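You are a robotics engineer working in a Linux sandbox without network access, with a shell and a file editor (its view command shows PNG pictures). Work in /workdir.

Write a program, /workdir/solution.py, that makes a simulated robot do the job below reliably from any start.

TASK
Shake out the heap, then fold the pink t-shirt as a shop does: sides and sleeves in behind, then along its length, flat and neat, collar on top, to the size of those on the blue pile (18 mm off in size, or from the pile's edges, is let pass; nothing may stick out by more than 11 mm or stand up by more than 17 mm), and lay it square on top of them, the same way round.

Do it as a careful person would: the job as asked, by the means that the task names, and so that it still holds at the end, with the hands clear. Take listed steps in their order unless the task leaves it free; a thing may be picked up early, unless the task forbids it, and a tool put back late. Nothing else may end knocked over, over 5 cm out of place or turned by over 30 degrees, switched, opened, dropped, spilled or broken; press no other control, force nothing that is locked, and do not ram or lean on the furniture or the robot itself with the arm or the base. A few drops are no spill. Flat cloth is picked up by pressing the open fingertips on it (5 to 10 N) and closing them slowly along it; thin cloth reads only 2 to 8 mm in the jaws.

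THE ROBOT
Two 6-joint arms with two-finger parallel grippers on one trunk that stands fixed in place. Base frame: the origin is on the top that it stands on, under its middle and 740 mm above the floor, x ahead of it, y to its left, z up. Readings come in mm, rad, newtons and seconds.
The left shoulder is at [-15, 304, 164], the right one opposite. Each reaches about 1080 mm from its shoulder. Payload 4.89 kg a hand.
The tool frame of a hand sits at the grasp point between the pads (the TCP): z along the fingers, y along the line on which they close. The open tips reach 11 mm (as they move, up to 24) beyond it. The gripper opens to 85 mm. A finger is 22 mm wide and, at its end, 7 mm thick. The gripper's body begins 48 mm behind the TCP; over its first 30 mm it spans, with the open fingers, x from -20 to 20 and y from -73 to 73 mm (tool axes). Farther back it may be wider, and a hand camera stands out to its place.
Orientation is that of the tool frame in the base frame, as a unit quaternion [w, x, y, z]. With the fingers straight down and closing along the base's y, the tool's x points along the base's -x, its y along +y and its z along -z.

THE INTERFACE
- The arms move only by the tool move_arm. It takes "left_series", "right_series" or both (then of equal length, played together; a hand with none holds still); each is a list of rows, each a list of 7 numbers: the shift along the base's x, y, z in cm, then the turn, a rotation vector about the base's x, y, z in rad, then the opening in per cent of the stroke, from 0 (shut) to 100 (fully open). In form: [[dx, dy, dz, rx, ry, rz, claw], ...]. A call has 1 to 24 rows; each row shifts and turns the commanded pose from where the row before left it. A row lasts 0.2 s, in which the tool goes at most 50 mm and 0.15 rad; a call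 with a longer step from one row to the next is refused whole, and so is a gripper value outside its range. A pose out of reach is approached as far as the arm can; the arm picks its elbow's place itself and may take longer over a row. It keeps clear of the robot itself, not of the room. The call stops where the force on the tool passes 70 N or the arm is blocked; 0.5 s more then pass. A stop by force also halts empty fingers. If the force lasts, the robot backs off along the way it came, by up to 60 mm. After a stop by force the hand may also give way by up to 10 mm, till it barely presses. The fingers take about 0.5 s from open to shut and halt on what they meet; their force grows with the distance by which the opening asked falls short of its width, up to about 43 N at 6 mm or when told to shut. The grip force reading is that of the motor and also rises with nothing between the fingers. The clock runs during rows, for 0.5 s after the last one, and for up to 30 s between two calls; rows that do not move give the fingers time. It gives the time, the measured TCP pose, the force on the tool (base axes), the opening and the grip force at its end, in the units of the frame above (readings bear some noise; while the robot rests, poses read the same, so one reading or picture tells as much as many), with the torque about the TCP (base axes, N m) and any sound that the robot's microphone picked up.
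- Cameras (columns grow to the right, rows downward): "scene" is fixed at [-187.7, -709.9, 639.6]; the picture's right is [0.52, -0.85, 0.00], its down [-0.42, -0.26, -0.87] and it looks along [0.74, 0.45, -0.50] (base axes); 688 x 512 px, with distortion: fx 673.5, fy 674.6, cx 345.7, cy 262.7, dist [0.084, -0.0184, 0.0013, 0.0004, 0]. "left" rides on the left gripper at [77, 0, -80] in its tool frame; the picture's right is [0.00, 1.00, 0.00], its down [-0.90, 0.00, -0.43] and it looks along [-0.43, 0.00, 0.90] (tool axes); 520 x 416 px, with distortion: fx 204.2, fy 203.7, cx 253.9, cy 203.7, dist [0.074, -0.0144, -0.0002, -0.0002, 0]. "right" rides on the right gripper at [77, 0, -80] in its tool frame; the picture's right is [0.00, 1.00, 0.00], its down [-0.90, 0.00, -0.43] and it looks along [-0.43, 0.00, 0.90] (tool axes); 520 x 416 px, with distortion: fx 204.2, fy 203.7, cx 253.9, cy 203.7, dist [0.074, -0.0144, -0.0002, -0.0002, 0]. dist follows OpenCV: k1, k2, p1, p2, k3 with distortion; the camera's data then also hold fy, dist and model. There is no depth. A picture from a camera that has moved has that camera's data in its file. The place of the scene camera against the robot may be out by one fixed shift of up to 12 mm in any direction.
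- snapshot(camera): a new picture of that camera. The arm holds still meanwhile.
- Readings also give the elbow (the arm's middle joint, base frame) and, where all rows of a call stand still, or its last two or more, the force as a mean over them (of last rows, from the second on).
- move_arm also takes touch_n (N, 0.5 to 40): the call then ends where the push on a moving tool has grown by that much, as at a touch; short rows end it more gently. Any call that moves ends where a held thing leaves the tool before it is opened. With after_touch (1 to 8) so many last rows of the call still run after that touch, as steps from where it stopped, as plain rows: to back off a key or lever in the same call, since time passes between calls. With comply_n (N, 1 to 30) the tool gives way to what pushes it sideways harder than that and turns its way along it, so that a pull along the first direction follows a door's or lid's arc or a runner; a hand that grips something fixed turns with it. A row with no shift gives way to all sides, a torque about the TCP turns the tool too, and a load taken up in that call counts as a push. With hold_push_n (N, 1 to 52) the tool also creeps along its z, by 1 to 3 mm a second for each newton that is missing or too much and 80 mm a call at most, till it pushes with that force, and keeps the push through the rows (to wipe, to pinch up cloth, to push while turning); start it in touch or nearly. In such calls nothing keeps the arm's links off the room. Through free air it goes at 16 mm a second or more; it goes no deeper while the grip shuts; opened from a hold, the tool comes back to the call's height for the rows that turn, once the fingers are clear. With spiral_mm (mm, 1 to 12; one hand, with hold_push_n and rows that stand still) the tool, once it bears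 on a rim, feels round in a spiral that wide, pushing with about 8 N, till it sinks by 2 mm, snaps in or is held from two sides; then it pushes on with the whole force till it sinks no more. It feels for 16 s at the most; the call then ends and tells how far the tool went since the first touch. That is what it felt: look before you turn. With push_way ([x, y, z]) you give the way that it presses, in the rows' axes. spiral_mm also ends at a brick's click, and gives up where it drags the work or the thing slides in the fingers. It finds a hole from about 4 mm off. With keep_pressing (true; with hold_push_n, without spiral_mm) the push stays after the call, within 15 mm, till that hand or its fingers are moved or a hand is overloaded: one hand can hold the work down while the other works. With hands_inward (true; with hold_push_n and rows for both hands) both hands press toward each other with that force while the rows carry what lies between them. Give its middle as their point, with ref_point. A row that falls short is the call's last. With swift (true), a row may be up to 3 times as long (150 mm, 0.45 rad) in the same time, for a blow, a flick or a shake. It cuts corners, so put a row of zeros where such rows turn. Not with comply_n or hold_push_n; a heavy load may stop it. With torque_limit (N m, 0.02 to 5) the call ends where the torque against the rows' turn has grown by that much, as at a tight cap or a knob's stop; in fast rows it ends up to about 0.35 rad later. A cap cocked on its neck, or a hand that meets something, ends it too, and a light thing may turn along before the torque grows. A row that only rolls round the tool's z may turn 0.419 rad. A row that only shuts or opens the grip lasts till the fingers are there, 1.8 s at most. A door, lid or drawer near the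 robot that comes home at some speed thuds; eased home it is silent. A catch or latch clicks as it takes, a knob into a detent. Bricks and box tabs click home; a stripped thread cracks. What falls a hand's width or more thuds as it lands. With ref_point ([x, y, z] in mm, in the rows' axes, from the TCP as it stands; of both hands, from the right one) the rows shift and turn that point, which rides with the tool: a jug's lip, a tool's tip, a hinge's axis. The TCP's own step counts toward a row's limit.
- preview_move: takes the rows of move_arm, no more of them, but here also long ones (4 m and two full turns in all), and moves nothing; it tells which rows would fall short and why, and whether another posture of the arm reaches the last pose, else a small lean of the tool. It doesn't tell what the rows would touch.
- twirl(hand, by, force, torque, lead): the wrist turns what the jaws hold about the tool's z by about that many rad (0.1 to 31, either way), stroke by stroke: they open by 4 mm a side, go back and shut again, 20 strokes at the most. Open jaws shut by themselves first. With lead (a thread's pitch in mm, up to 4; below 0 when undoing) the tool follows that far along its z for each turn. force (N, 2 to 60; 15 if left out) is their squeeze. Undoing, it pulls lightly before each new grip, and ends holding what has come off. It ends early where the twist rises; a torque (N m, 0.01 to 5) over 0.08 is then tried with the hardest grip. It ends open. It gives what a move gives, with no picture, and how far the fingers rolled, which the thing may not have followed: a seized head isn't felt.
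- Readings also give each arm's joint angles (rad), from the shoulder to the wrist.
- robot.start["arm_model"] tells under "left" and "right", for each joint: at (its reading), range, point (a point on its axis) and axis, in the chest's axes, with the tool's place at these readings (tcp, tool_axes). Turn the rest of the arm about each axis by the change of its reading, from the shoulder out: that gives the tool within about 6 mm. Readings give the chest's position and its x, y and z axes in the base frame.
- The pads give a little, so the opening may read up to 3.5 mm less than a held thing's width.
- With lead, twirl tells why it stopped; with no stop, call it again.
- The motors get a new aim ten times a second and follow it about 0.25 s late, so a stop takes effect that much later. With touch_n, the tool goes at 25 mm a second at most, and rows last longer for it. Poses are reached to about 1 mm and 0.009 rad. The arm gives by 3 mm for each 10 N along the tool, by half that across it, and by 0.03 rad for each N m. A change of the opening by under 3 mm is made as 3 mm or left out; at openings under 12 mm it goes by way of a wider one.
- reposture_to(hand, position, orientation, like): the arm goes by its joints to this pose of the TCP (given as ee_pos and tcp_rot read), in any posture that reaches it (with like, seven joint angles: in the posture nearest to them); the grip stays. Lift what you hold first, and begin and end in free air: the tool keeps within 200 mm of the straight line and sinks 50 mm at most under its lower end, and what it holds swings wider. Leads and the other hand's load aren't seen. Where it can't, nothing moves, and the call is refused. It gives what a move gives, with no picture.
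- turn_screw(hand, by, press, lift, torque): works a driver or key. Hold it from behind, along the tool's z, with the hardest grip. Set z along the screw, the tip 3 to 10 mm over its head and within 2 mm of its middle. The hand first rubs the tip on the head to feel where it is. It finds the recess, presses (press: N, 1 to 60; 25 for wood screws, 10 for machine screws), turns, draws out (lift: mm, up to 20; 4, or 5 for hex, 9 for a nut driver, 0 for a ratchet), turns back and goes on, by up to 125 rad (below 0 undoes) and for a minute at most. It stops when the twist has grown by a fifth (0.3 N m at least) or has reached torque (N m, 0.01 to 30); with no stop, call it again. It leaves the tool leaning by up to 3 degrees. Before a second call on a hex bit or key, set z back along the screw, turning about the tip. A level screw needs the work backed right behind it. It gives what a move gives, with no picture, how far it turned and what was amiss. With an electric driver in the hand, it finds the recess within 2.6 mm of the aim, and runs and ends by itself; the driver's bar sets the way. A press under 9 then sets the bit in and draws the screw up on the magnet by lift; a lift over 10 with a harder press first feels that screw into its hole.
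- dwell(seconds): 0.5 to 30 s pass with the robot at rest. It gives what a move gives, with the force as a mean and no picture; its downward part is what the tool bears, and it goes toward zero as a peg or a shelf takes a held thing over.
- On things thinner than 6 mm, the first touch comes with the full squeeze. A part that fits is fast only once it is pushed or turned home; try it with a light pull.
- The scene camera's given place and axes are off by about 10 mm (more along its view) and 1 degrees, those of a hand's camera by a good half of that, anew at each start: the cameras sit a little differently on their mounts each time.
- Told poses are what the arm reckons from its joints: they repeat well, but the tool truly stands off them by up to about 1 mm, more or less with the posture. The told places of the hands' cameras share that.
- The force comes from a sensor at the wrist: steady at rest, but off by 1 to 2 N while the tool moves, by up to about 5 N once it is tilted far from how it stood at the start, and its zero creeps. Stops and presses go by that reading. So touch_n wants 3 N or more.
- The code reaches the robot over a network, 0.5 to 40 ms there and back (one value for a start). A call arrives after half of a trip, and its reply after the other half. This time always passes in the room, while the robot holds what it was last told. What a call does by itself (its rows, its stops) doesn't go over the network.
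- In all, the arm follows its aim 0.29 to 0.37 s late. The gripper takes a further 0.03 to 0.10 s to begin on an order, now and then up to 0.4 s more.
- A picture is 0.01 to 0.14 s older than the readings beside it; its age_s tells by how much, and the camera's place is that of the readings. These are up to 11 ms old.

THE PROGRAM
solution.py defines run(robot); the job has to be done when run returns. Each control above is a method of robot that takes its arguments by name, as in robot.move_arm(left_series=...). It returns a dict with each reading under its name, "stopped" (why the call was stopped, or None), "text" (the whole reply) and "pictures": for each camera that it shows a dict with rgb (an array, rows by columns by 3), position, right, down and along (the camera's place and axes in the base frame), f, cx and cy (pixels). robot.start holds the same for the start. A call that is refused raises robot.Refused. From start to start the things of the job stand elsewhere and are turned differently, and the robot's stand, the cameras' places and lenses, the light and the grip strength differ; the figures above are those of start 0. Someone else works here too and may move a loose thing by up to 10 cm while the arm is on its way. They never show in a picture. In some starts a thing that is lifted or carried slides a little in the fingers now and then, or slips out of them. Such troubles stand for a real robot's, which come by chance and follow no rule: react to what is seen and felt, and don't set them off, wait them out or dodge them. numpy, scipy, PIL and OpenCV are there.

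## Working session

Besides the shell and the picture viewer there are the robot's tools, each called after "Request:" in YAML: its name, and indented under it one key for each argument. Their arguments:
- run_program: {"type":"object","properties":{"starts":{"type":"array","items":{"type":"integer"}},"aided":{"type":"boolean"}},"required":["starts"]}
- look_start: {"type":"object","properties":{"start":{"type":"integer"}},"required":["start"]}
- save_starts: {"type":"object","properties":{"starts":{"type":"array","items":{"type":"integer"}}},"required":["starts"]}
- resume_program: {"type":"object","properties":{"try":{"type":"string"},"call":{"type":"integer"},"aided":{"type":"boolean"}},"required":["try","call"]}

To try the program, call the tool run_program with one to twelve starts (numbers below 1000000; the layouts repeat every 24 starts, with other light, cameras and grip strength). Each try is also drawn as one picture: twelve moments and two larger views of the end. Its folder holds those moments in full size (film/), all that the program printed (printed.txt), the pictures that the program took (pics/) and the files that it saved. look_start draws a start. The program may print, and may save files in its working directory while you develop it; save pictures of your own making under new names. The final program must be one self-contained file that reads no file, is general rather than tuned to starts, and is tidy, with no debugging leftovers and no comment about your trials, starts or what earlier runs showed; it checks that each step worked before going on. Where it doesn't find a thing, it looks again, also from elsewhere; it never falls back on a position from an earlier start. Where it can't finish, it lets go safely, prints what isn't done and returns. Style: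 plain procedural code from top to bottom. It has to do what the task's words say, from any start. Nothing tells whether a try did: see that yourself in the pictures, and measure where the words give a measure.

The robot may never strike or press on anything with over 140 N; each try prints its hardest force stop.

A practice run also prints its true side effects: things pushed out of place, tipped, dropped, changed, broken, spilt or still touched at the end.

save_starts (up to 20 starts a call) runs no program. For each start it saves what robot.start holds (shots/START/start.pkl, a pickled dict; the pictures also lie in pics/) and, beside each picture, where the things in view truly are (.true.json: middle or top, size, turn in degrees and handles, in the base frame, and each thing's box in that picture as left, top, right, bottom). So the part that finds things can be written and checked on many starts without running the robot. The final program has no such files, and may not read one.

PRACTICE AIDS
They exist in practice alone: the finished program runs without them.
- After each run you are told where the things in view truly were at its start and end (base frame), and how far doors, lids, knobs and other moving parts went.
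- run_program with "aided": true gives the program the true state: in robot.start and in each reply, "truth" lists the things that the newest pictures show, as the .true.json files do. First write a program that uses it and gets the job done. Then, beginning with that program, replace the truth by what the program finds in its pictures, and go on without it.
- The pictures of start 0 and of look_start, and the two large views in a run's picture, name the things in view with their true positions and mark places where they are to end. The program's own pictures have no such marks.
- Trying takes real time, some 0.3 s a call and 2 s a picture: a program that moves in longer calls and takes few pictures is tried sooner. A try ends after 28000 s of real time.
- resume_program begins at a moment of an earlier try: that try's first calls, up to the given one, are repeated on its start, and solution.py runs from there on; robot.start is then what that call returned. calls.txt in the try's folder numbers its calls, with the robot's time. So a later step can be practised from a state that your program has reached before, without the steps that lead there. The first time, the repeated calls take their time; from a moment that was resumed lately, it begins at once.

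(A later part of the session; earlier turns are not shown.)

```bash
cd /workdir; cat job.py
```

```text
from core import *

PATIENCE = 900.
FOLD = 103.
PRESS = True
PILE_TOP = 41.
PILE_SIZE = np.array([244., 215.])


def both(*poses):
    return {hand: [pose[hand] for pose in poses] for hand in HANDS}


def then(first, second):
    count = max(map(len, first.values()))
    return {hand: first.get(hand, [to()] * count) + second[hand] for hand in HANDS}


def turned(hand, way):
    """The tool pointing down, closing along this way, with its camera on the outer side."""
    return Rot.from_rotvec([0, 0, np.arctan2(way[1], way[0])]) * inward(hand)


def abreast(x, y, span, z, rows=1):
    return {hand: tips(hand, [x, y + SIDE[hand] * span / 2], z, inward(hand), rows=rows) for hand in HANDS}


def off_pile(points):
    centre, axes = state["pile"]
    return (np.abs((points - centre) @ axes.T) - [125, 112]).max(-1)


def let_go(shift, gap=30.):
    move(60, **{hand: [to(gap=gap, rows=3), to(place(hand) + [*shift, 70])] for hand in HANDS})


def put_down():
    """Lowers whatever the hands still hold onto the free part of the table, and opens them."""
    if any(state["gap"][hand] < 1 and holds(hand) and place(hand)[2] > 70 for hand in HANDS):
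        span = np.clip(np.linalg.norm(place("left") - place("right")), 190, 420)
        height = np.clip(max(place(hand)[2] for hand in HANDS), 200, 420)
        move(60, **both(*(abreast(state["wall"] - 200, -120, span, z) for z in (height, 60))))
    let_go([0, 0], 50)


def look_down(hand, xy, height):
    """The waypoint from which the hand's camera looks straight down from this place."""
    rot = down(0, 0.44)
    return to(np.array([*xy, height]) - rot.apply([77, 0, -80]), rot, 85)


def overview(z=470., xy=None):
    xy = [state["wall"] - 230, -70] if xy is None else xy
    move(110, left=[to([*place("left")[:2], max(170, place("left")[2])]), to([400, 400, 350], down(), 85)],
         right=[to([*place("right")[:2], max(170, place("right")[2])]), to([*xy, z], down(0, 0.2), 85), to()])
    return look("right")


def find_shirt(z):
    """Looks for the shirt from one place after another; gives its mask, or None."""
    for xy in ([state["wall"] - 230, -240], [state["wall"] - 230, 60], [330, -450]):
        mask = shirt_mask([overview(430., xy)], z)
        if mask.sum() * CELL ** 2 > 15000:
            return mask
    return None


def far_end(mask, origin):
    points = GRID[mask]
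    end = points[np.argmax(np.linalg.norm(points - origin, axis=1))]
    return end - 16 * unit(end - points[np.linalg.norm(points - end, axis=1) < 45].mean(0))


def draw_line(hand, closing, length):
    """Lifts and shakes the shirt, draws it out on the table and gives the place of its trailing end."""
    side, other, top, x = SIDE[hand], OTHER[hand], min(650, length + 90), min(480, state["wall"] - 140)
    high, low = to([x - 20, side * 20, top], inward(hand, -0.8)), to([x - 20, side * 20, top - 90])
    move(80, **{hand: closing + [to([*place(hand)[:2], 120]), high],
                other: [to(gap=60)] + [to()] * (len(closing) - 1) + [
                    to([*place(other)[:2], max(130, place(other)[2])]), to([x - 20, -side * 400, 330], inward(other), 85)]})
    if not holds(hand):
        return None
    move(100, **{hand: [low, high, low, high, to(rows=2)]})
    move(75, **{hand: [to([x, -side * 20, top - 70]), to([x, side * (length * 0.45 - 20), top * 0.42], inward(hand, -0.4)),
                       to([x, side * (length - 60), 50], inward(hand))],
                other: [to(), to(), to([x, -side * 150, 380])]})
    pic = look(other)
    end = far_end(shirt_mask([pic], 8.), place(hand)[:2])
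    show("line", pic, [end])
    return end if holds(hand) else None


def find_corner(spot):
    """Draws the shirt out by this spot, or else by its middle, so that a corner trails; gives that corner's place."""
    heaped, length = state["heaped"], 560
    if spot is None:
        mask = find_shirt(50. if heaped else 10.)
        if mask is None:
            return None
        middle = GRID[mask].mean(0)
        spot = far_end(mask, middle + [0, 40])
        if heaped or off_pile(spot) < 40:
            spot, length = (middle, 340) if heaped else (GRID.reshape(-1, 2)[np.argmax(depth_inside(mask))], 420)
    rot = eased("right", np.array([*spot, 20.]), inward("right"), 85)
    move(100, right=tips("right", spot, 180, rot, 85), left=to([420, 560, 330], inward("left")))
    if heaped:
        move(100, right=tips("right", spot, 22, rot))
        closing = {"right": [to(gap=gap) for gap in (68, 51, 34, 17, 0, 0, 0, 0)]}
    else:
        closing = pinch({"right": (spot, rot)}, base=PILE_TOP * (off_pile(spot) < 25))
    state["heaped"] = False
    return closing and draw_line("right", closing["right"], length)


def stretch(most):
    move(right=to(place("right") - [0, most, 0], rows=most // 5), touch=3.)
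    return place("left")[1] - place("right")[1]


def shake_out(corner):
    """From one corner to the opposite one, from there to one side of the shirt, which is shaken and laid flat."""
    wall = state["wall"]
    closing = pinch({"left": (corner, inward("left"))}, 55)
    end = closing and draw_line("left", closing["left"], 560)
    closing = end is not None and pinch({"right": (end, inward("right"))}, 55)
    if not closing:
        return False
    span, x = np.linalg.norm(place("left")[:2] - end), max(215, wall - 380)
    move(80, **then(closing, both(abreast(400, -50, span, 230), abreast(x + 60, -50, span, 420), abreast(x + 60, -50, span, 340),
                                  abreast(x + 60, -50, span, 420), abreast(x, -50, span, 420, 3))))
    if not holds(*HANDS):
        return False
    move(60, **both(abreast(x, -50, span, 320), abreast((x + wall - 75) / 2, -50, span, 150), abreast(wall - 75, -50, span, 17)))
    move(90, left=[to(gap=50, rows=2), to(place("left") + [-20, 0, 80]), to([wall - 210, 60, 440], down(0, 0.2), 85), to()])
    pic, held = look("left"), place("right")[:2]
    mask = shirt_mask([pic])
    edge = outline(mask)
    apex = edge[np.argmin(edge @ [1, 0.5])]
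    edge = edge[(np.linalg.norm(edge - held, axis=1) < 405) & (np.linalg.norm(edge - apex, axis=1) < 165)
                & (off_pile(edge) > 10) & (edge[:, 1] > held[1] + 120)]
    if not len(edge):
        return False
    spot = edge[np.argmax(edge @ [-1, 1])]
    spot = spot + 14 * unit(GRID[mask][np.linalg.norm(GRID[mask] - spot, axis=1) < 40].mean(0) - spot)
    show("diag", pic, [spot])
    closing = pinch({"left": (spot, turned("left", (spot - held)[::-1] * [1, -1]))}, 45)
    if not closing:
        return False
    lift = {"left": to([spot[0] + 30, spot[1], 200]), "right": to([held[0] - 30, held[1] + 20, 50])}
    span = np.linalg.norm(spot - held) + 22
    steep = [{"left": tips("left", [wall - 200, 30], z + np.sqrt(max(span ** 2 - 190 ** 2, 0)), inward("left", -0.7)),
              "right": tips("right", [wall - 200, -140], z, inward("right", -0.5))} for z in (70, 280, 190, 280, 190)]
    high, low = abreast(wall - 200, -40, span, 500), abreast(wall - 200, -40, span, 420)
    move(80, **then(closing, both(lift, *steep, high, low, high)))
    if not holds(*HANDS):
        return False
    lay_flat(span)
    return True


def folding_place():
    """Where the middle of the hem is to lie, and the shirt's axes there."""
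    axes = axes_at(QUARTER + 0.25, -1)
    origin = np.array([0.62 * state["wall"] - 15, -355.])
    while origin[1] > -470 and off_pile(origin + np.array([[480, -FOLD], [505, -80], [505, 0], [505, 80]]) @ axes).min() < 0:
        origin[1] -= 5
    return origin, axes


def lay_flat(span):
    """Lays the hanging shirt down from the wall toward the robot."""
    origin, axes = folding_place()
    ends = {hand: origin + np.array([224 + SIDE[hand] * span / 2, -FOLD]) @ axes for hand in HANDS}
    room = {hand: (state["wall"] - 28 - ends[hand][0]) / axes[1, 0] for hand in HANDS}

    def pose(left, right, z, rows=1):
        spots = {"left": ends["left"] + left * axes[1], "right": ends["right"] + right * axes[1]}
        middle, along = (spots["left"] + spots["right"]) / 2, unit(spots["left"] - spots["right"])
        return {hand: tips(hand, middle + SIDE[hand] * span / 2 * along, z, turned(hand, along[::-1] * [1, -1]), rows=rows)
                for hand in HANDS}

    move(50, **both(pose(room["left"], room["right"], 420), pose(room["left"], room["right"], 378, 3),
                    pose(260, min(room["right"], 290), 275), pose(130, 150, 130), pose(38, 45, 35), pose(0, 0, 12, 2)))
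    let_go(15 * axes[1])


def edges_at(mask, origin, axes, places, half=10):
    """The least and the greatest t of the cloth at these values of s."""
    points = (outline(mask) - origin) @ axes.T
    rows = [points[np.abs(points[:, 0] - s) < half, 1] for s in places]
    return np.array([[row.min(), row.max()] if len(row) else [0, 0] for row in rows]) + [-1, 1]


def ends_at(mask, origin, axes, t, half=4):
    """The least and the greatest s of the cloth at this value of t."""
    return edges_at(mask, origin, axes[::-1], [t], half)[0]


def hang_by_fold_line(spots, axes):
    """Lifts the shirt by the fold line of its far side and lays it down turned over, with that side folded in."""
    closing = pinch({hand: (spot, turned(hand, axes[1])) for hand, spot in zip(HANDS, spots)}, 34)
    if not closing:
        return False
    x, y = state["wall"] - 200, spots[:, 1].mean() / 2
    lift = {hand: to([spot[0] - 30, spot[1], 150]) for hand, spot in zip(HANDS, spots)}
    move(80, **then(closing, both(lift, abreast(x, y, 410, 430), abreast(x, y, 410, 370), abreast(x, y, 410, 430))))
    if not holds(*HANDS):
        return False
    span = stretch(50)
    say("span", span)
    lay_flat(span - 10)
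    return True


def near_fold(mask, origin, axes):
    """The frame of the fold on the robot's side, with its origin at the hem, and how far that fold is from straight."""
    places = np.arange(30, 420, 32.)
    edge = edges_at(mask, origin, axes, places)[:, 0]
    slope, offset = np.polyfit(places, edge, 1)
    along = unit([1, slope] @ axes)
    return origin + offset * axes[1], np.array([along, [along[1], -along[0]]]), np.abs(edge - offset - slope * places).max()


def landmarks(mask, origin, axes):
    """The hem's far corner, the far sleeve's tip and the middle between the collar's tips, in the near fold's frame."""
    points = (outline(mask) - origin) @ axes.T
    collar = [points[np.argmax(points[:, 0] - 999 * (np.abs(points[:, 1] - FOLD - t) > 35))] for t in (-56, 56)]
    return points[np.argmax(points @ [-1, 1])], points[np.argmax(points @ [0.1, 1])], np.mean(collar, 0)


def front_up(tips_middle, axes):
    """Looks closely at the collar for the two dark arcs that edge the neckband at the front."""
    move(110, right=[look_down("right", tips_middle - 13 * axes[0], 190), to()])
    pic = look("right")
    grey = cv2.GaussianBlur(np.log(np.float32(pic["rgb"]).sum(2) + 10), (0, 0), 0.8)
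    turns = np.linspace(0, 1.2, 24)
    rings = np.arange(50., 82)[:, None, None] * np.column_stack([-np.cos(turns), np.sin(turns)])
    best = 0.
    for s in range(-13, 13, 2):
        for t in range(-10, 11, 2):
            shade = from_above(pic, grey, 3., tips_middle + ([s, t] + rings) @ axes)
            dip = (shade[:-8] + shade[8:]) / 2 - shade[4:-4]
            best = max(best, np.percentile(dip[2:7].max(0), 30) + np.percentile(dip[16:23].max(0), 30))
    show("face", None, tips_middle, axes, 3)
    say("  neckband", round(float(best), 3))
    return best > 0.105


def fold_first_side():
    """Turns the shirt over by a fold line till it lies flat, back up, with its near side folded in.

    Gives its mask and the fold's frame; else a corner of the hem to start again from, if one is known."""
    for cycle in range(7):
        mask = shirt_mask([overview()])
        origin, axes, share = fit_far_half(mask)
        show("flat", None, [], [origin + HALF_SHIRT @ axes])
        say("fit", round(share, 2), "collar side", round(axes[0, 1], 2))
        if share < 0.62:
            return None, None
        if axes[0, 1] < 0:
            return None, origin + np.array([20, 150]) @ axes
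        base, frame, lines = origin, axes, (FOLD, FOLD)
        if cycle:
            start, along, bow = near_fold(mask, origin, axes)
            corner, sleeve, collar = landmarks(mask, start, along)
            say("  bow", round(bow), "corner", corner, "sleeve", sleeve, "collar", collar)
            if abs(collar[0] - corner[0] - 480) < 30 and sleeve[1] - collar[1] > 225:
                neat = bow < 9 and abs(corner[1] - FOLD - 174) < 19 and abs(collar[1] - FOLD) < 16
                if neat and not front_up(start + collar @ along, along):
                    return (mask, start, along), None
                base, frame, lines = start, along, (collar[1] + FOLD, corner[1] + FOLD - 174)
        ends = [ends_at(mask, base, frame, t) for t in lines]
        spots = base + np.array([[ends[0][1] - 18, lines[0]], [ends[1][0] + 15, lines[1]]]) @ frame
        show("pick", None, spots)
        if not hang_by_fold_line(spots, axes):
            break
    return None, None


def fold_far_side(mask, origin, axes):
    """Takes the far side by the hem's corner and the sleeve's tip and turns it over onto the back."""
    points = (outline(mask) - origin) @ axes.T
    corner, sleeve, collar = landmarks(mask, origin, axes)
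    edge = points[np.abs(points[:, 0] - corner[0] - 16) < 8, 1].max()
    gap = 30
    pins = {"right": np.array([corner[0] + 14, edge - 27]), "left": sleeve - [3, gap - 8]}
    slack = {"right": 0, "left": max(collar[1] + 262 - sleeve[1], 0)}
    show("flap", None, [origin + pin @ axes for pin in pins.values()])
    ways = pinch({hand: (origin + (pins[hand] + [0, gap / 2]) @ axes, turned(hand, axes[1])) for hand in HANDS}, gap,
                 drift=-0.8 * axes[1])
    if not ways:
        return False
    lines, rest, wipes = {"right": 187, "left": 197}, {"right": 10, "left": 11}, {}
    for hand, (s, t) in pins.items():
        reach = t + slack[hand] - lines[hand]
        for a in np.linspace(0, np.pi, 10)[1:]:
            share = (1 - np.cos(a)) / 2
            spot = origin + np.array([s, t + (lines[hand] - reach - t) * share]) @ axes
            rot = lean(turned(hand, axes[1]), 0.35 * share * axes[1])
            ways[hand].append(tips(hand, spot, 0.8 * reach * np.sin(a) + 4 + (rest[hand] - 2) * share, rot))
        ways[hand].append(to())
        wipes[hand] = [to(gap=20, rows=3)] + [tips(hand, spot - far * axes[1], z, turned(hand, axes[1]), rows=rows)
                                              for far, z, rows in ((8, rest[hand], 1), (45, rest[hand], 3), (50, 80, 1))]
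    move(45, **ways)
    done = holds(*HANDS)
    move(45, **wipes)
    return done


def box(mask, toward):
    """The middle, the axes (the first one nearest to toward, the second to its right) and the size of the cloth."""
    points = outline(mask)
    angle = np.radians(cv2.minAreaRect(np.float32(points))[2])
    axes = max((axes_at(angle + k * QUARTER, -1) for k in range(4)), key=lambda a: a[0] @ toward)
    points = points @ axes.T
    return (points.max(0) + points.min(0)) / 2 @ axes, axes, np.ptp(points, axis=0) + CELL


def look_at_strip(origin, axes):
    """Gives the shirt's mask if it lies as an even strip of the right width."""
    mask = shirt_mask([overview(400., origin + np.array([235, FOLD]) @ axes)], 8.)
    middle, axes, size = box(mask, axes[0])
    edges = edges_at(mask, middle, axes, np.linspace(35 - size[0] / 2, size[0] / 2 - 65, 9))
    show("strip", None, middle, axes, 8)
    say("strip", size, edges[:, 0], np.ptp(edges, axis=1))
    even = np.ptp(edges, axis=0).max() < 24 and 190 < np.ptp(edges, axis=1).max() < 220
    return mask if even and 450 < size[0] < 520 else None


def tilted(hand, axes, tilt):
    """The tool closing along the strip, with its fingers pointing this far toward the collar."""
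    return lean(turned(hand, -axes[0]), tilt * axes[0])


def fold_in_half(mask):
    """Carries the hem over onto the shoulders. The far hand grips first and leans aside to make room for the near one."""
    middle, axes, size = box(mask, folding_place()[1][0])
    origin = middle - size[0] / 2 * axes[0]
    points = (outline(mask) - origin) @ axes.T
    hem, top = edges_at(mask, origin, axes, [30, 410])
    across = dict(zip(HANDS, hem[::-1] + [-19, 19]))
    grips = {hand: np.array([points[np.abs(points[:, 1] - t) < 10, 0].min() + 10, t]) for hand, t in across.items()}
    far, near = (origin + grips[hand] @ axes for hand in HANDS)
    show("hem", None, [far, near])
    aside = tips("right", [350, near[1] - 170], 170, tilted("right", axes, 0), 44)
    move(110, right=aside, left=tips("left", far + [-30, 330], 200, tilted("left", axes, 0), 44))
    tilt = next((a for a in (0, -0.08, -0.16, -0.24)
                 if in_reach(left=[tips("left", far - [0, 12], z, tilted("left", axes, a)) for z in (80, 0)])), -0.32)
    say("hem tilt", tilt)
    ways = pinch({"left": (far, tilted("left", axes, tilt))}, 44, drift=0.7 * axes[0])
    if not ways:
        return False
    ways["left"].append(tips("left", far + 20 * axes[0], 14, tilted("left", axes, -0.6)))
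    move(45, **ways)
    ways = holds("left") and pinch({"right": (near, tilted("right", axes, 0))}, 44, drift=0.7 * axes[0])
    if not ways:
        return False
    arcs = {hand: [] for hand in HANDS}
    for hand, (s, t) in grips.items():
        start, end = np.array([s + 20, t]), np.array([size[0] - 46, t + top.mean() - hem.mean()])
        for a in np.linspace(0, np.pi, 10)[1:]:
            share = (1 - np.cos(a)) / 2
            rot = tilted(hand, axes, -0.15 * share - 0.6 * (1 - share) * (hand == "left"))
            arcs[hand].append(tips(hand, origin + (start + (end - start) * share) @ axes, 165 * np.sin(a) + 4 + 20 * share, rot))
        arcs[hand].append(to())
    done = move(45, **then(ways, arcs)) and holds(*HANDS)
    wipe = np.clip(min(off_pile(place(hand)[:2]) for hand in HANDS) - 28, 12, 38)
    move(45, **{hand: [to(gap=20, rows=3), to(place(hand) + [*(wipe * axes[0]), -3], rows=3),
                       to(place(hand) + [*((wipe + 4) * axes[0]), 70])] for hand in HANDS})
    move(70, left=to(place("left") + [60, 120, 80]), right=to(place("right") + [20, -80, 80]))
    return done


def pat(spots, way, z):
    """Presses the open fingertips of the right hand on each of these spots that it can reach."""
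    rows = []
    for spot in spots:
        for toward in ([0, 0], [-0.25, 0], [0, 0.25], [-0.25, 0.25]):
            rot = eased("right", np.array([*spot, z]), lean(turned("right", way), toward), 36)
            rise = np.abs(rot.as_matrix()[2, :2]) @ [11, 22]
            low = np.array([*spot, z + rise]) - rot.apply([0, 0, tip(36)])
            if in_reach(right=[to(low + [0, 0, 60], rot), to(low)]):
                rows += [to(low + [0, 0, 48], rot, 36), to(low, rows=2), to(), to(low + [0, 0, 48])]
                break
    say("pats", len(rows) // 4)
    if rows:
        move(70, right=[to(rows[0][0] + [0, 0, 60], rows[0][1], 36), *rows, to(rows[-1][0] + [0, 0, 80])])


def press_packet(mask):
    middle, axes, size = box(mask, folding_place()[1][0])
    pat([middle + np.array([s, t]) @ axes for s in (14 - size[0] / 2, 50 - size[0] / 2, 20) for t in (-72, 0, 72)], axes[1], 0.)


def take_packet(mask):
    """Lifts the packet by the corners of its fold; gives its axes, its length and the hands' span, or None."""
    middle, axes, size = box(mask, folding_place()[1][0])
    origin = middle - size[0] / 2 * axes[0]
    across = dict(zip(HANDS, edges_at(mask, origin, axes, [35])[0, ::-1] + [-28, 28]))
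    spots = {hand: origin + np.array([ends_at(mask, origin, axes, t, 10)[0] + 10, t]) @ axes for hand, t in across.items()}

    def lifted(*steps):
        return both(*({hand: tips(hand, spots[hand] + ahead * axes[0], z, tilted(hand, axes, 0)) for hand in HANDS}
                      for ahead, z in steps))

    move(110, **{hand: tips(hand, spots[hand] + [0, 40 * SIDE[hand]], 190, tilted(hand, axes, 0.1), 40) for hand in HANDS})
    closing = pinch({hand: (spots[hand], tilted(hand, axes, 0.25)) for hand in HANDS}, 40, -1., drift=axes[0])
    if closing and move(45, **then(closing, lifted((28, 30)))) and holds(*HANDS):
        move(45, **lifted((60, 120), (100, 200), (120, size[0] + 50)))
        return axes, size[0], across["left"] - across["right"] + 2
    move(45, **lifted((18, 10)))
    let_go(-25 * axes[0], 26)
    return None


def lay_on_pile(axes, length, span):
    """Lets the packet's open end down at the pile's collar end and lays the fold back from there, which turns it over."""
    centre, (along, _) = state["pile"]
    first, last = np.arctan2(*-axes[0][::-1]), np.arctan2(*along[::-1])
    start = np.mean([place(hand) for hand in HANDS], 0)[:2]
    hang, end = length - 27, centre + (29 - length / 2) * along
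    out = end + (hang + 30) * along

    def pose(xy, z, angle=last, leans=np.zeros((2, 2)), gap=None, rows=1):
        frame, poses = axes_at(angle, 1), {}
        for hand, toward in zip(HANDS, leans):
            rot = lean(turned(hand, frame[0]), toward @ frame)
            point = np.array([*(xy + np.array([-22 * toward[0], SIDE[hand] * span / 2]) @ frame), PILE_TOP + z + 10 + 5 * toward[1]])
            poses[hand] = to(point - rot.apply([0, 0, tip(0) - 10]), rot, gap, rows)
        return poses

    def near_end(most, steps):
        """The wrists lean apart, and away from the left arm's base as they come near it."""
        poses = []
        for u, z, gap, rows in steps:
            aside = max(most - 0.0035 * u, 0)
            leans = np.array([[0.2, aside], [-0.3, np.clip(aside - 0.3, 0, 0.1)]]) * np.clip(2 - u / 110, 0, 1)
            poses.append(pose(end + u * along, z, last, leans, gap, rows))
        return both(*poses)

    carry = [pose(start + (out - start) * share, hang + 40, first + (last - first) * min(1.3 * share, 1))
             for share in np.linspace(0, 1, 7)[1:]]
    if not move(70, **both(*carry, pose(out, hang + 8, rows=3))) or not holds(*HANDS):
        return False
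    laying = [(hang - 25, hang - 22, 0, 1), (hang - 110, hang - 75, 0, 1), (38, 75, 0, 1), (10, 35, 0, 1), (0, 17, 0, 2)]
    leaving = [(0, 17, 30, 3), (0, 52, 30, 3), (0, 6, 30, 3), (0, 6, 30, 1), (4, 55, 30, 2), (110, 130, 30, 1)]
    most = next((most for most in np.arange(0, 0.75, 0.05) if in_reach(**near_end(most - 0.1, [
        (*step[:3], 1) for step in laying + leaving]))), 0.75)
    say("lay leans", most)
    done = move(35, **near_end(most, laying)) and holds(*HANDS)
    move(45, **near_end(most, leaving))
    return done


def swing_left(out):
    """Swings the left arm out to its side, which clears the pile for the right one, or back again."""
    way = [to([state["wall"] - 170, 520, 330], down(), 85), to([330, 760, 330], down(0.7)), to([60, 800, 300], down(1.4))]
    left = [to([*place("left")[:2] + [100, 0], 240]), *way, to([-110, 770, 280])] if out else way[::-1]
    move(110, left=left, right=to([max(place("right")[0], 300), -40, 280], inward("right")))


def locate_pile(pic):
    found = find_pile(pic)
    if found and found[2] > 0.5:
        state["pile"] = found[0], found[1] @ axes_at(0.023, 1)
    say("pile", found and (found[0], found[1][0], round(found[2], 2), np.round(found[3], 3)))
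    return bool(found and found[2] > 0.5)


def look_at_packet():
    """Looks at the pile again and at the packet; gives the packet's mask if its size and shape are right."""
    origin, axes = folding_place()
    x, y = origin + np.array([330, 0]) @ axes
    centre = state["pile"][0]
    move(110, left=[to([max(centre[0] + 90, 240), max(centre[1], y + 240), 300], down(0, 0.4), 85), to()],
         right=[to([x + 30, y - 10, 330], down(0, 0.3), 85), to()])
    locate_pile(look("left"))
    mask = shirt_mask([look("right")], 12.)
    middle, axes, size = box(mask, axes[0])
    filled = mask.sum() * CELL ** 2 / size.prod()
    show("packet", None, middle, axes, 12)
    say("packet", size, round(filled, 2))
    return mask if np.all(np.abs(size - PILE_SIZE + [-2, 4]) < 18) and filled > 0.83 else None


def lies_right():
    """Looks down on the pile: whether the shirt covers it edge to edge, with its neckband up and nothing sticking out."""
    centre, axes = state["pile"]
    move(110, right=[look_down("right", [max(centre[0] + 60, 180), centre[1] - 20], 400), to()])
    pic, z = look("right"), PILE_TOP + 15
    mask = shirt_mask([pic], z)
    show("result", None, centre, axes, z)
    if mask.sum() * CELL ** 2 < 30000:
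        return False
    points = (outline(mask) - centre) @ axes.T
    low, high = points.min(0) - 1 + PILE_SIZE / 2, points.max(0) + 1 - PILE_SIZE / 2
    middle, own, size = box(mask, axes[0])
    sides = [*edges_at(mask, middle, own, np.arange(-90, 91, 10), 5).T, edges_at(mask, middle, own[::-1], np.arange(-80, 81, 10), 5)[:, 0]]
    out = max(np.abs(side).max() - np.median(np.abs(side)) for side in sides)
    blue = off_pile(GRID[largest(from_above(pic, colours(pic)["blue"], 28.) > 0.08)])
    band = max(ring_darkness(pic, centre + np.array([120, t]) @ axes, axes, z, (-1, 1)) for t in (-10, 10))
    say("result low", low, "high", high, "size", size, "angle", np.degrees(np.arcsin(own[0] @ axes[1])).round(1), "out", round(out, 1),
        "blue", np.sum((blue > 20) & (blue < 110)), "band", round(float(band), 3))
    return np.abs([low, high, size - PILE_SIZE]).max() < 18 and out < 11


def fold_and_stack(mask, origin, axes):
    """From the flat shirt with one side folded in to the packet on the pile; gives the step that failed, or None."""
    fold_far_side(mask, origin, axes)
    mask = look_at_strip(origin, axes)
    if mask is None:
        return "folding in the second side"
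    mask = look_at_packet() if fold_in_half(mask) else None
    if mask is None:
        return "folding it along its length"
    if PRESS:
        press_packet(mask)
    for _ in range(3):
        mask = look_at_packet() if PRESS or _ else mask
        held = mask is not None and take_packet(mask)
        if held or mask is None:
            break
    if not held:
        return "picking up the folded shirt"
    if not lay_on_pile(*held):
        return "laying it on the pile"
    swing_left(out=True)
    lies_right()
    centre, axes = state["pile"]
    pat([centre + np.array([s, t]) @ axes for s in (85, 20, -45, -105) for t in (-70, 0, 70)], -axes[1], PILE_TOP)
    if lies_right():
        return None
    swing_left(out=False)
    return "laying it square and neat on the pile"


def run(robot):
    begin(robot)
    pics = survey()
    if not any(locate_pile(pics[k]) for k in (4, 2, 6, 0, 1)):
        print("Not done: the blue pile was not found.")
        return
    state["heaped"], spot, undone = True, None, "shaking out the shirt"
    while undone and state["reply"]["time"] < PATIENCE:
        corner, flat, spot = find_corner(spot), None, None
        if corner is not None and shake_out(corner):
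            flat, spot = fold_first_side()
        undone = fold_and_stack(*flat) if flat else "shaking out the shirt"
        say("UNDONE", undone)
        if undone:
            put_down()
    print(f"Not done: {undone} failed." if undone else "Done.")
```

```bash
cd /workdir; cat dbg.py; cat solution.py; cat tmp/ed.py; cat tmp/resume_G.py; ls runs | tail -14; cat runs/050_start9/printed.txt | head -60
```

```text
import core, os, re, time, pickle, cv2, numpy as np
from core import *
np.set_printoptions(precision=1,suppress=True,linewidth=220)
D={'t0':time.time(),'n':0,'truth':None}
def start_no():
    m=re.search(r'start(\d+)',os.getcwd()); return int(m.group(1)) if m else 0
def log(*a):
    with open('log.txt','a') as f: print(*a,file=f)
def note(o):
    s=f"[{time.time()-D['t0']:.0f}s t={o['time']}]"
    for h in HANDS: s+=f" {h[0].upper()}{np.round(o[h+'_ee_pos']).astype(int)} F{np.array(o[h+'_contact_force'])} w{o[h+'_width']} g{o[h+'_finger_force']}"
    ex=[l for l in o['text'].split('\n') if not l.startswith(('time','left_','right_','chest','left joints allow','right joints allow','stops so far'))]
    log(s,ex or '')
    if ex: print(o['time'],[e[:150] for e in ex])
core.note=note
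def look(hand):
    o=state['robot'].snapshot(camera=hand); D['truth']=o.get('truth')
    pic=o['pictures'][hand]; pic['hand']=hand
    D['n']+=1; D['prev']=D.get('pic'); D['pic']=pic
    pickle.dump((pic,D['truth'],{k:v for k,v in state.items() if k not in('robot',)}),open(f"p{D['n']:02d}.pkl",'wb'))
    t=truth()
    if t: log('TRUTH',D['n'],{k:np.round(v,2).tolist() for k,v in t.items() if k not in('box','name','corners')})
    return pic
core.look=look
def truth():
    for x in D['truth'] or []:
        if x['name'].startswith('pink'): return x
def snap(name):
    ims=[state['robot'].snapshot(camera=c)['pictures'][c]['rgb'][:,:,::-1] for c in ('left','right')]
    cv2.imwrite(f"s{D['n']:02d}_{name}.png",np.hstack(ims))
core.snap=snap
def show(name,pic=None,marks=(),lines=(),z=4.):
    if name=='hang':
        return cv2.imwrite(f"s{D['n']:02d}_hang.png",np.hstack([p['rgb'][:,:,::-1] for p in (D['prev'],D['pic'])]))
    pic=pic or D['pic']
    if name=='face':
        if truth():
            C,D_=np.array(truth()['own_corners'])[2:,:2]; print('   truly front',bool((C-D_)@lines[1]>0))
        return close_up(name,pic,marks,lines,3,(100,100),0.7)
    if name in('strip','packet','result'):
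        if truth(): print('   top',truth()['top_z'])
        return close_up(name,pic,marks,lines[::-1],z,(140,270)) if name=='strip' else close_up(name,pic,marks,lines,z)
    im=from_above(pic,pic['rgb'][:,:,::-1].copy(),z)
    px=lambda q:(int((q[1]-ORIGIN[1])/CELL),int((q[0]-ORIGIN[0])/CELL))
    for q in marks: cv2.drawMarker(im,px(q),(0,255,255),0,9)
    for l in lines: cv2.polylines(im,[np.array([px(q) for q in l])],True,(0,255,0),1)
    t=truth()
    if t:
        for k,q in zip('ABCDn',t['own_corners']+[t['neck']]): cv2.putText(im,k,(px(q)[0]-4,px(q)[1]+4),0,0.4,(255,255,255),1)
    cv2.putText(im,f"s{start_no()} {name}",(4,im.shape[0]-60),0,0.6,(0,255,255),1)
    cv2.imwrite(f"o{D['n']:02d}_{name}.png",im[30:-45,50:-50])
core.show=show

def restore(robot,f,n=20):
    begin(robot); st=pickle.load(open(f,'rb'))[2]; state['mount']=st['mount']; state['wall']=st['wall']; D['n']=n
    c,a=pickle.load(open('/workdir/tmp/piles.pkl','rb'))[start_no()%24]; state['pile']=st.get('pile',(np.array(c[:2]),axes_at(a,1)))
def close_up(name,pic,centre,axes,z,half=(170,160),res=0.7):
    G=centre+np.stack(np.meshgrid(np.arange(-half[0],half[0],res),np.arange(-half[1],half[1],res),indexing='ij'),-1)@axes
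    im=from_above(pic,pic['rgb'][:,:,::-1].copy(),z,G); px=lambda q:(int((q[1]+half[1])/res),int((q[0]+half[0])/res))
    if name=='result': cv2.rectangle(im,px([-122,-107.5]),px([122,107.5]),(0,255,255),1)
    cv2.putText(im,f"s{start_no()} {name}",(4,im.shape[0]-8),0,0.6,(0,255,255),1)
    cv2.imwrite(f"c{D['n']:02d}_{name}.png",im)
def side_view(name,centre,z=30):
    c=np.array([min(state['wall']-160,centre[0]+170),centre[1]-330]); d=unit(centre-c)
    move(110,right=[to([*c,260],inward('right')),to([*c,130],down(np.arctan2(d[1],d[0]),-0.75)),to()])
    side=core.look('right')['rgb'][::-1,::-1,::-1]
    cv2.imwrite(f"c{D['n']:02d}_{name}.png",cv2.resize(side[110:300,140:400],None,fx=2,fy=2,interpolation=cv2.INTER_CUBIC))
def low_view(name,centre,frm,hand='right',zc=75):
    d=unit(centre-frm); rot=down(np.arctan2(d[1],d[0]),-1.1)
    move(110,**{hand:[to([*place(hand)[:2],max(200,place(hand)[2])]),to([*frm,220],rot,85),to([*frm,zc]),to()]})
    side=core.look(hand)['rgb'][:,:,::-1]
    cv2.imwrite(f"c{D['n']:02d}_{name}.png",side)

def inspect(side=True):
    from job import box
    c,ax=state['pile']
    move(110,left=[to([*place('left')[:2],max(place('left')[2],200)]),to([470,520,330],down(),85),to([330,780,380],down(0.7))],right=[to([*place('right')[:2],max(place('right')[2],200)]),to([max(c[0]+110,220),c[1]-20,330],down(0,0.44),85),to(),to()])
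    pic=core.look('right'); close_up('result',pic,c,ax,58); m,a,size=box(shirt_mask([pic],58.),ax[0]); print('result',(m-c)@ax.T,size,np.degrees(np.arcsin(a[0]@ax[1])).round(1),'top',truth()['top_z'])
    if side: side_view('side',c)
    return pic


def edge_views():
    """Pictures from straight above both long sides, so that their outline has no parallax."""
    import job
    c,ax=state['pile']; res=[]
    for t in (-112,112):
        xy=c+np.array([50,t])@ax; xy[0]=max(xy[0],170)
        if not move(110,right=[job.look_down('right',xy,330),to()]): continue
        pic=core.look('right'); m=shirt_mask([pic],54.)
        e=job.edges_at(m,c,ax,np.arange(-100,101,25),4)[:,int(t>0)]; print('   side',t,np.round(e),'ends',job.ends_at(m,c,ax,0.7*t,8))
        close_up('edge',pic,c,ax,54)
import sys
sys.path.insert(0,'/workdir')
from dbg import *
from job import *
import job
job.PATIENCE=200
def run(robot):
    job.PRESS=start_no() in (1,3,9,22,6,14)
    job.run(robot)
    if place('left')[1]>700:
        edge_views()
    side_view('side',state['pile'][0])
import re
class F:
    def __init__(s,f): s.f=f; s.t=open(f).read()
    def sub(s,name,new):
        m=re.search(r'^def '+name+r'\(.*?(?=^def |^[A-Z_]+ = |\Z)',s.t,re.S|re.M); assert m,name
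        s.t=s.t[:m.start()]+(new.strip('\n')+'\n\n\n' if new else '')+s.t[m.end():]
    def rep(s,a,b):
        assert s.t.count(a)==1,(s.t.count(a),a); s.t=s.t.replace(a,b)
    def save(s): open(s.f,'w').write(s.t.rstrip('\n')+'\n')
import sys
sys.path.insert(0,'/workdir')
from dbg import *
from job import *
import job
def run(robot):
    restore(robot,'/workdir/runs/035_start11/p22.pkl',40)
    pic=look('right'); mask=shirt_mask([pic],12.)
    held=take_packet(mask)
    if not held: return
    print(held[1:],lay_on_pile(*held))
    park_left()
    centre, axes = state["pile"]
    look_at_result(); side_view('side',centre)
    move(100,right=to([*place('right')[:2],260],inward('right')))
    pat([centre + np.array([s, t]) @ axes for s in (85, 20, -45, -105) for t in (-72, 0, 72)], -axes[1], PILE_TOP)
    look_at_result(); side_view('side',centre)
048_start11
049_start11
050_start0
050_start1
050_start14
050_start16
050_start17
050_start2
050_start22
050_start23
050_start3
050_start6
050_start7
050_start9
9 pile (array([ 96.7, 198.4]), array([1. , 0.2]), np.float64(0.94), array([ 0.1, -0. , -0. , -0. ], dtype=float32))
81 fit 0.82 collar side 0.96
92 span 460.0
101 fit 0.95 collar side 0.98
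101   bow 2 corner [-16.5 276.9] sleeve [338.7 373.3] collar [476.5 105.4]
   truly front True
102   neckband 0.275
118.8 ["stopped in row 10 (right hand): the force on the tool changed by as much as was asked; the commanded pose now lies on the row's line, as far along as "]
119 span 453.9
128 fit 0.78 collar side 0.98
128   bow 2 corner [-21.4 268.4] sleeve [327.5 357.2] collar [472.7 100.7]
   truly front False
130   neckband 0.053
   top 22.0
146 strip [496.5 197.8] [-97.8 -98.9 -96.8 -96.4 -96.1 -95.7 -97.8 -98.2 -98.9] [185.  190.9 191.6 192.7 194.8 194.6 195.7 195.6 194.7]
149 hem tilt 0
181 pile (array([ 96.5, 197.6]), array([1. , 0.2]), np.float64(0.96), array([ 0.1, -0. , -0. , -0. ], dtype=float32))
   top 36.0
181 packet [249.3 200.4] 0.93
181 pats 9
188.7 ['stopped in row 5 (right hand): the held thing left the tool; the commanded pose is now the measured one']
200 pile (array([ 96.8, 198.5]), array([1. , 0.2]), np.float64(0.96), array([ 0.1, -0. , -0. ,  0. ], dtype=float32))
   top 33.0
200 packet [252.4 197. ] 0.93
203.8 ['left hand out of reach, approached as far as the arm can: row 2 (row 2: the arm would meet the other arm; short by 33.0 mm and 0.035 rad)', 'right hand out of reach, approached as far as the arm can: row 2 (row 2: the arm would meet the other arm; short by 25.0 mm and 0.035 rad)']
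210 pile (array([ 96.7, 198.4]), array([1. , 0.2]), np.float64(0.96), array([ 0.1, -0. , -0. , -0. ], dtype=float32))
   top 32.0
210 packet [251.  196.9] 0.93
214.2 ['left hand out of reach, approached as far as the arm can: row 2 (row 2: the arm would meet the other arm; short by 14.0 mm and 0.017 rad)', 'right hand out of reach, approached as far as the arm can: row 2 (row 2: the arm would meet the other arm; short by 14.0 mm and 0.017 rad)', 'the right wrist leant on something, up to 50 N', 'hardest press of base, trunk or arm so far: 34 N', 'stopped in row 3 (right hand): the arm was blocked (hand on the other arm); the commanded pose is now the measured one']
215.6 ['the left forearm leant on something, up to 11 N', 'hardest press of base, trunk or arm so far: 34 N']
217.7 ['hardest press of base, trunk or arm so far: 34 N']
220.6 ['hardest press of base, trunk or arm so far: 34 N']
221 pile (array([ 97. , 198.5]), array([1. , 0.2]), np.float64(0.96), array([ 0.1, -0. , -0. , -0. ], dtype=float32))
   top 31.0
221 packet [249.4 197.1] 0.92
223.6 ['hardest press of base, trunk or arm so far: 34 N']
224.8 ['hardest press of base, trunk or arm so far: 34 N']
225.9 ['hardest press of base, trunk or arm so far: 34 N']
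233.2 ['hardest press of base, trunk or arm so far: 34 N']
235.4 ['hardest press of base, trunk or arm so far: 34 N']
238.9 ['hardest press of base, trunk or arm so far: 34 N']
239 lay leans 0.25
242.1 ['hardest press of base, trunk or arm so far: 34 N']
246.0 ['hardest press of base, trunk or arm so far: 34 N']
249.9 ['hardest press of base, trunk or arm so far: 34 N']
251.9 ['hardest press of base, trunk or arm so far: 34 N']
   top 73.0
252 result low [-6.8 -2.9] high [ 6.4 -2.6] size [255.8 215.7] angle -0.8 out 7.5 blue 0 band 0.042
252 pats 12
257.8 ['hardest press of base, trunk or arm so far: 34 N']
259.2 ['hardest press of base, trunk or arm so far: 34 N', 'stopped in row 5 (right hand): the held thing left the tool; the commanded pose is now the measured one']
264.7 ['hardest press of base, trunk or arm so far: 34 N']
270.0 ['hardest press of base, trunk or arm so far: 34 N']
271.4 ['hardest press of base, trunk or arm so far: 34 N']
   top 70.0
271 result low [-9.2 -4. ] high [ 2.5 -1.1] size [254.6 218.1] angle -1.0 out 8.6 blue 0 band 0.04
271 UNDONE None
Done.
272.6 ['hardest press of base, trunk or arm so far: 34 N']
   side -112 [ -97.  -99. -100. -101. -103. -106. -111. -112. -107.] ends [-131.3  111.2]
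```

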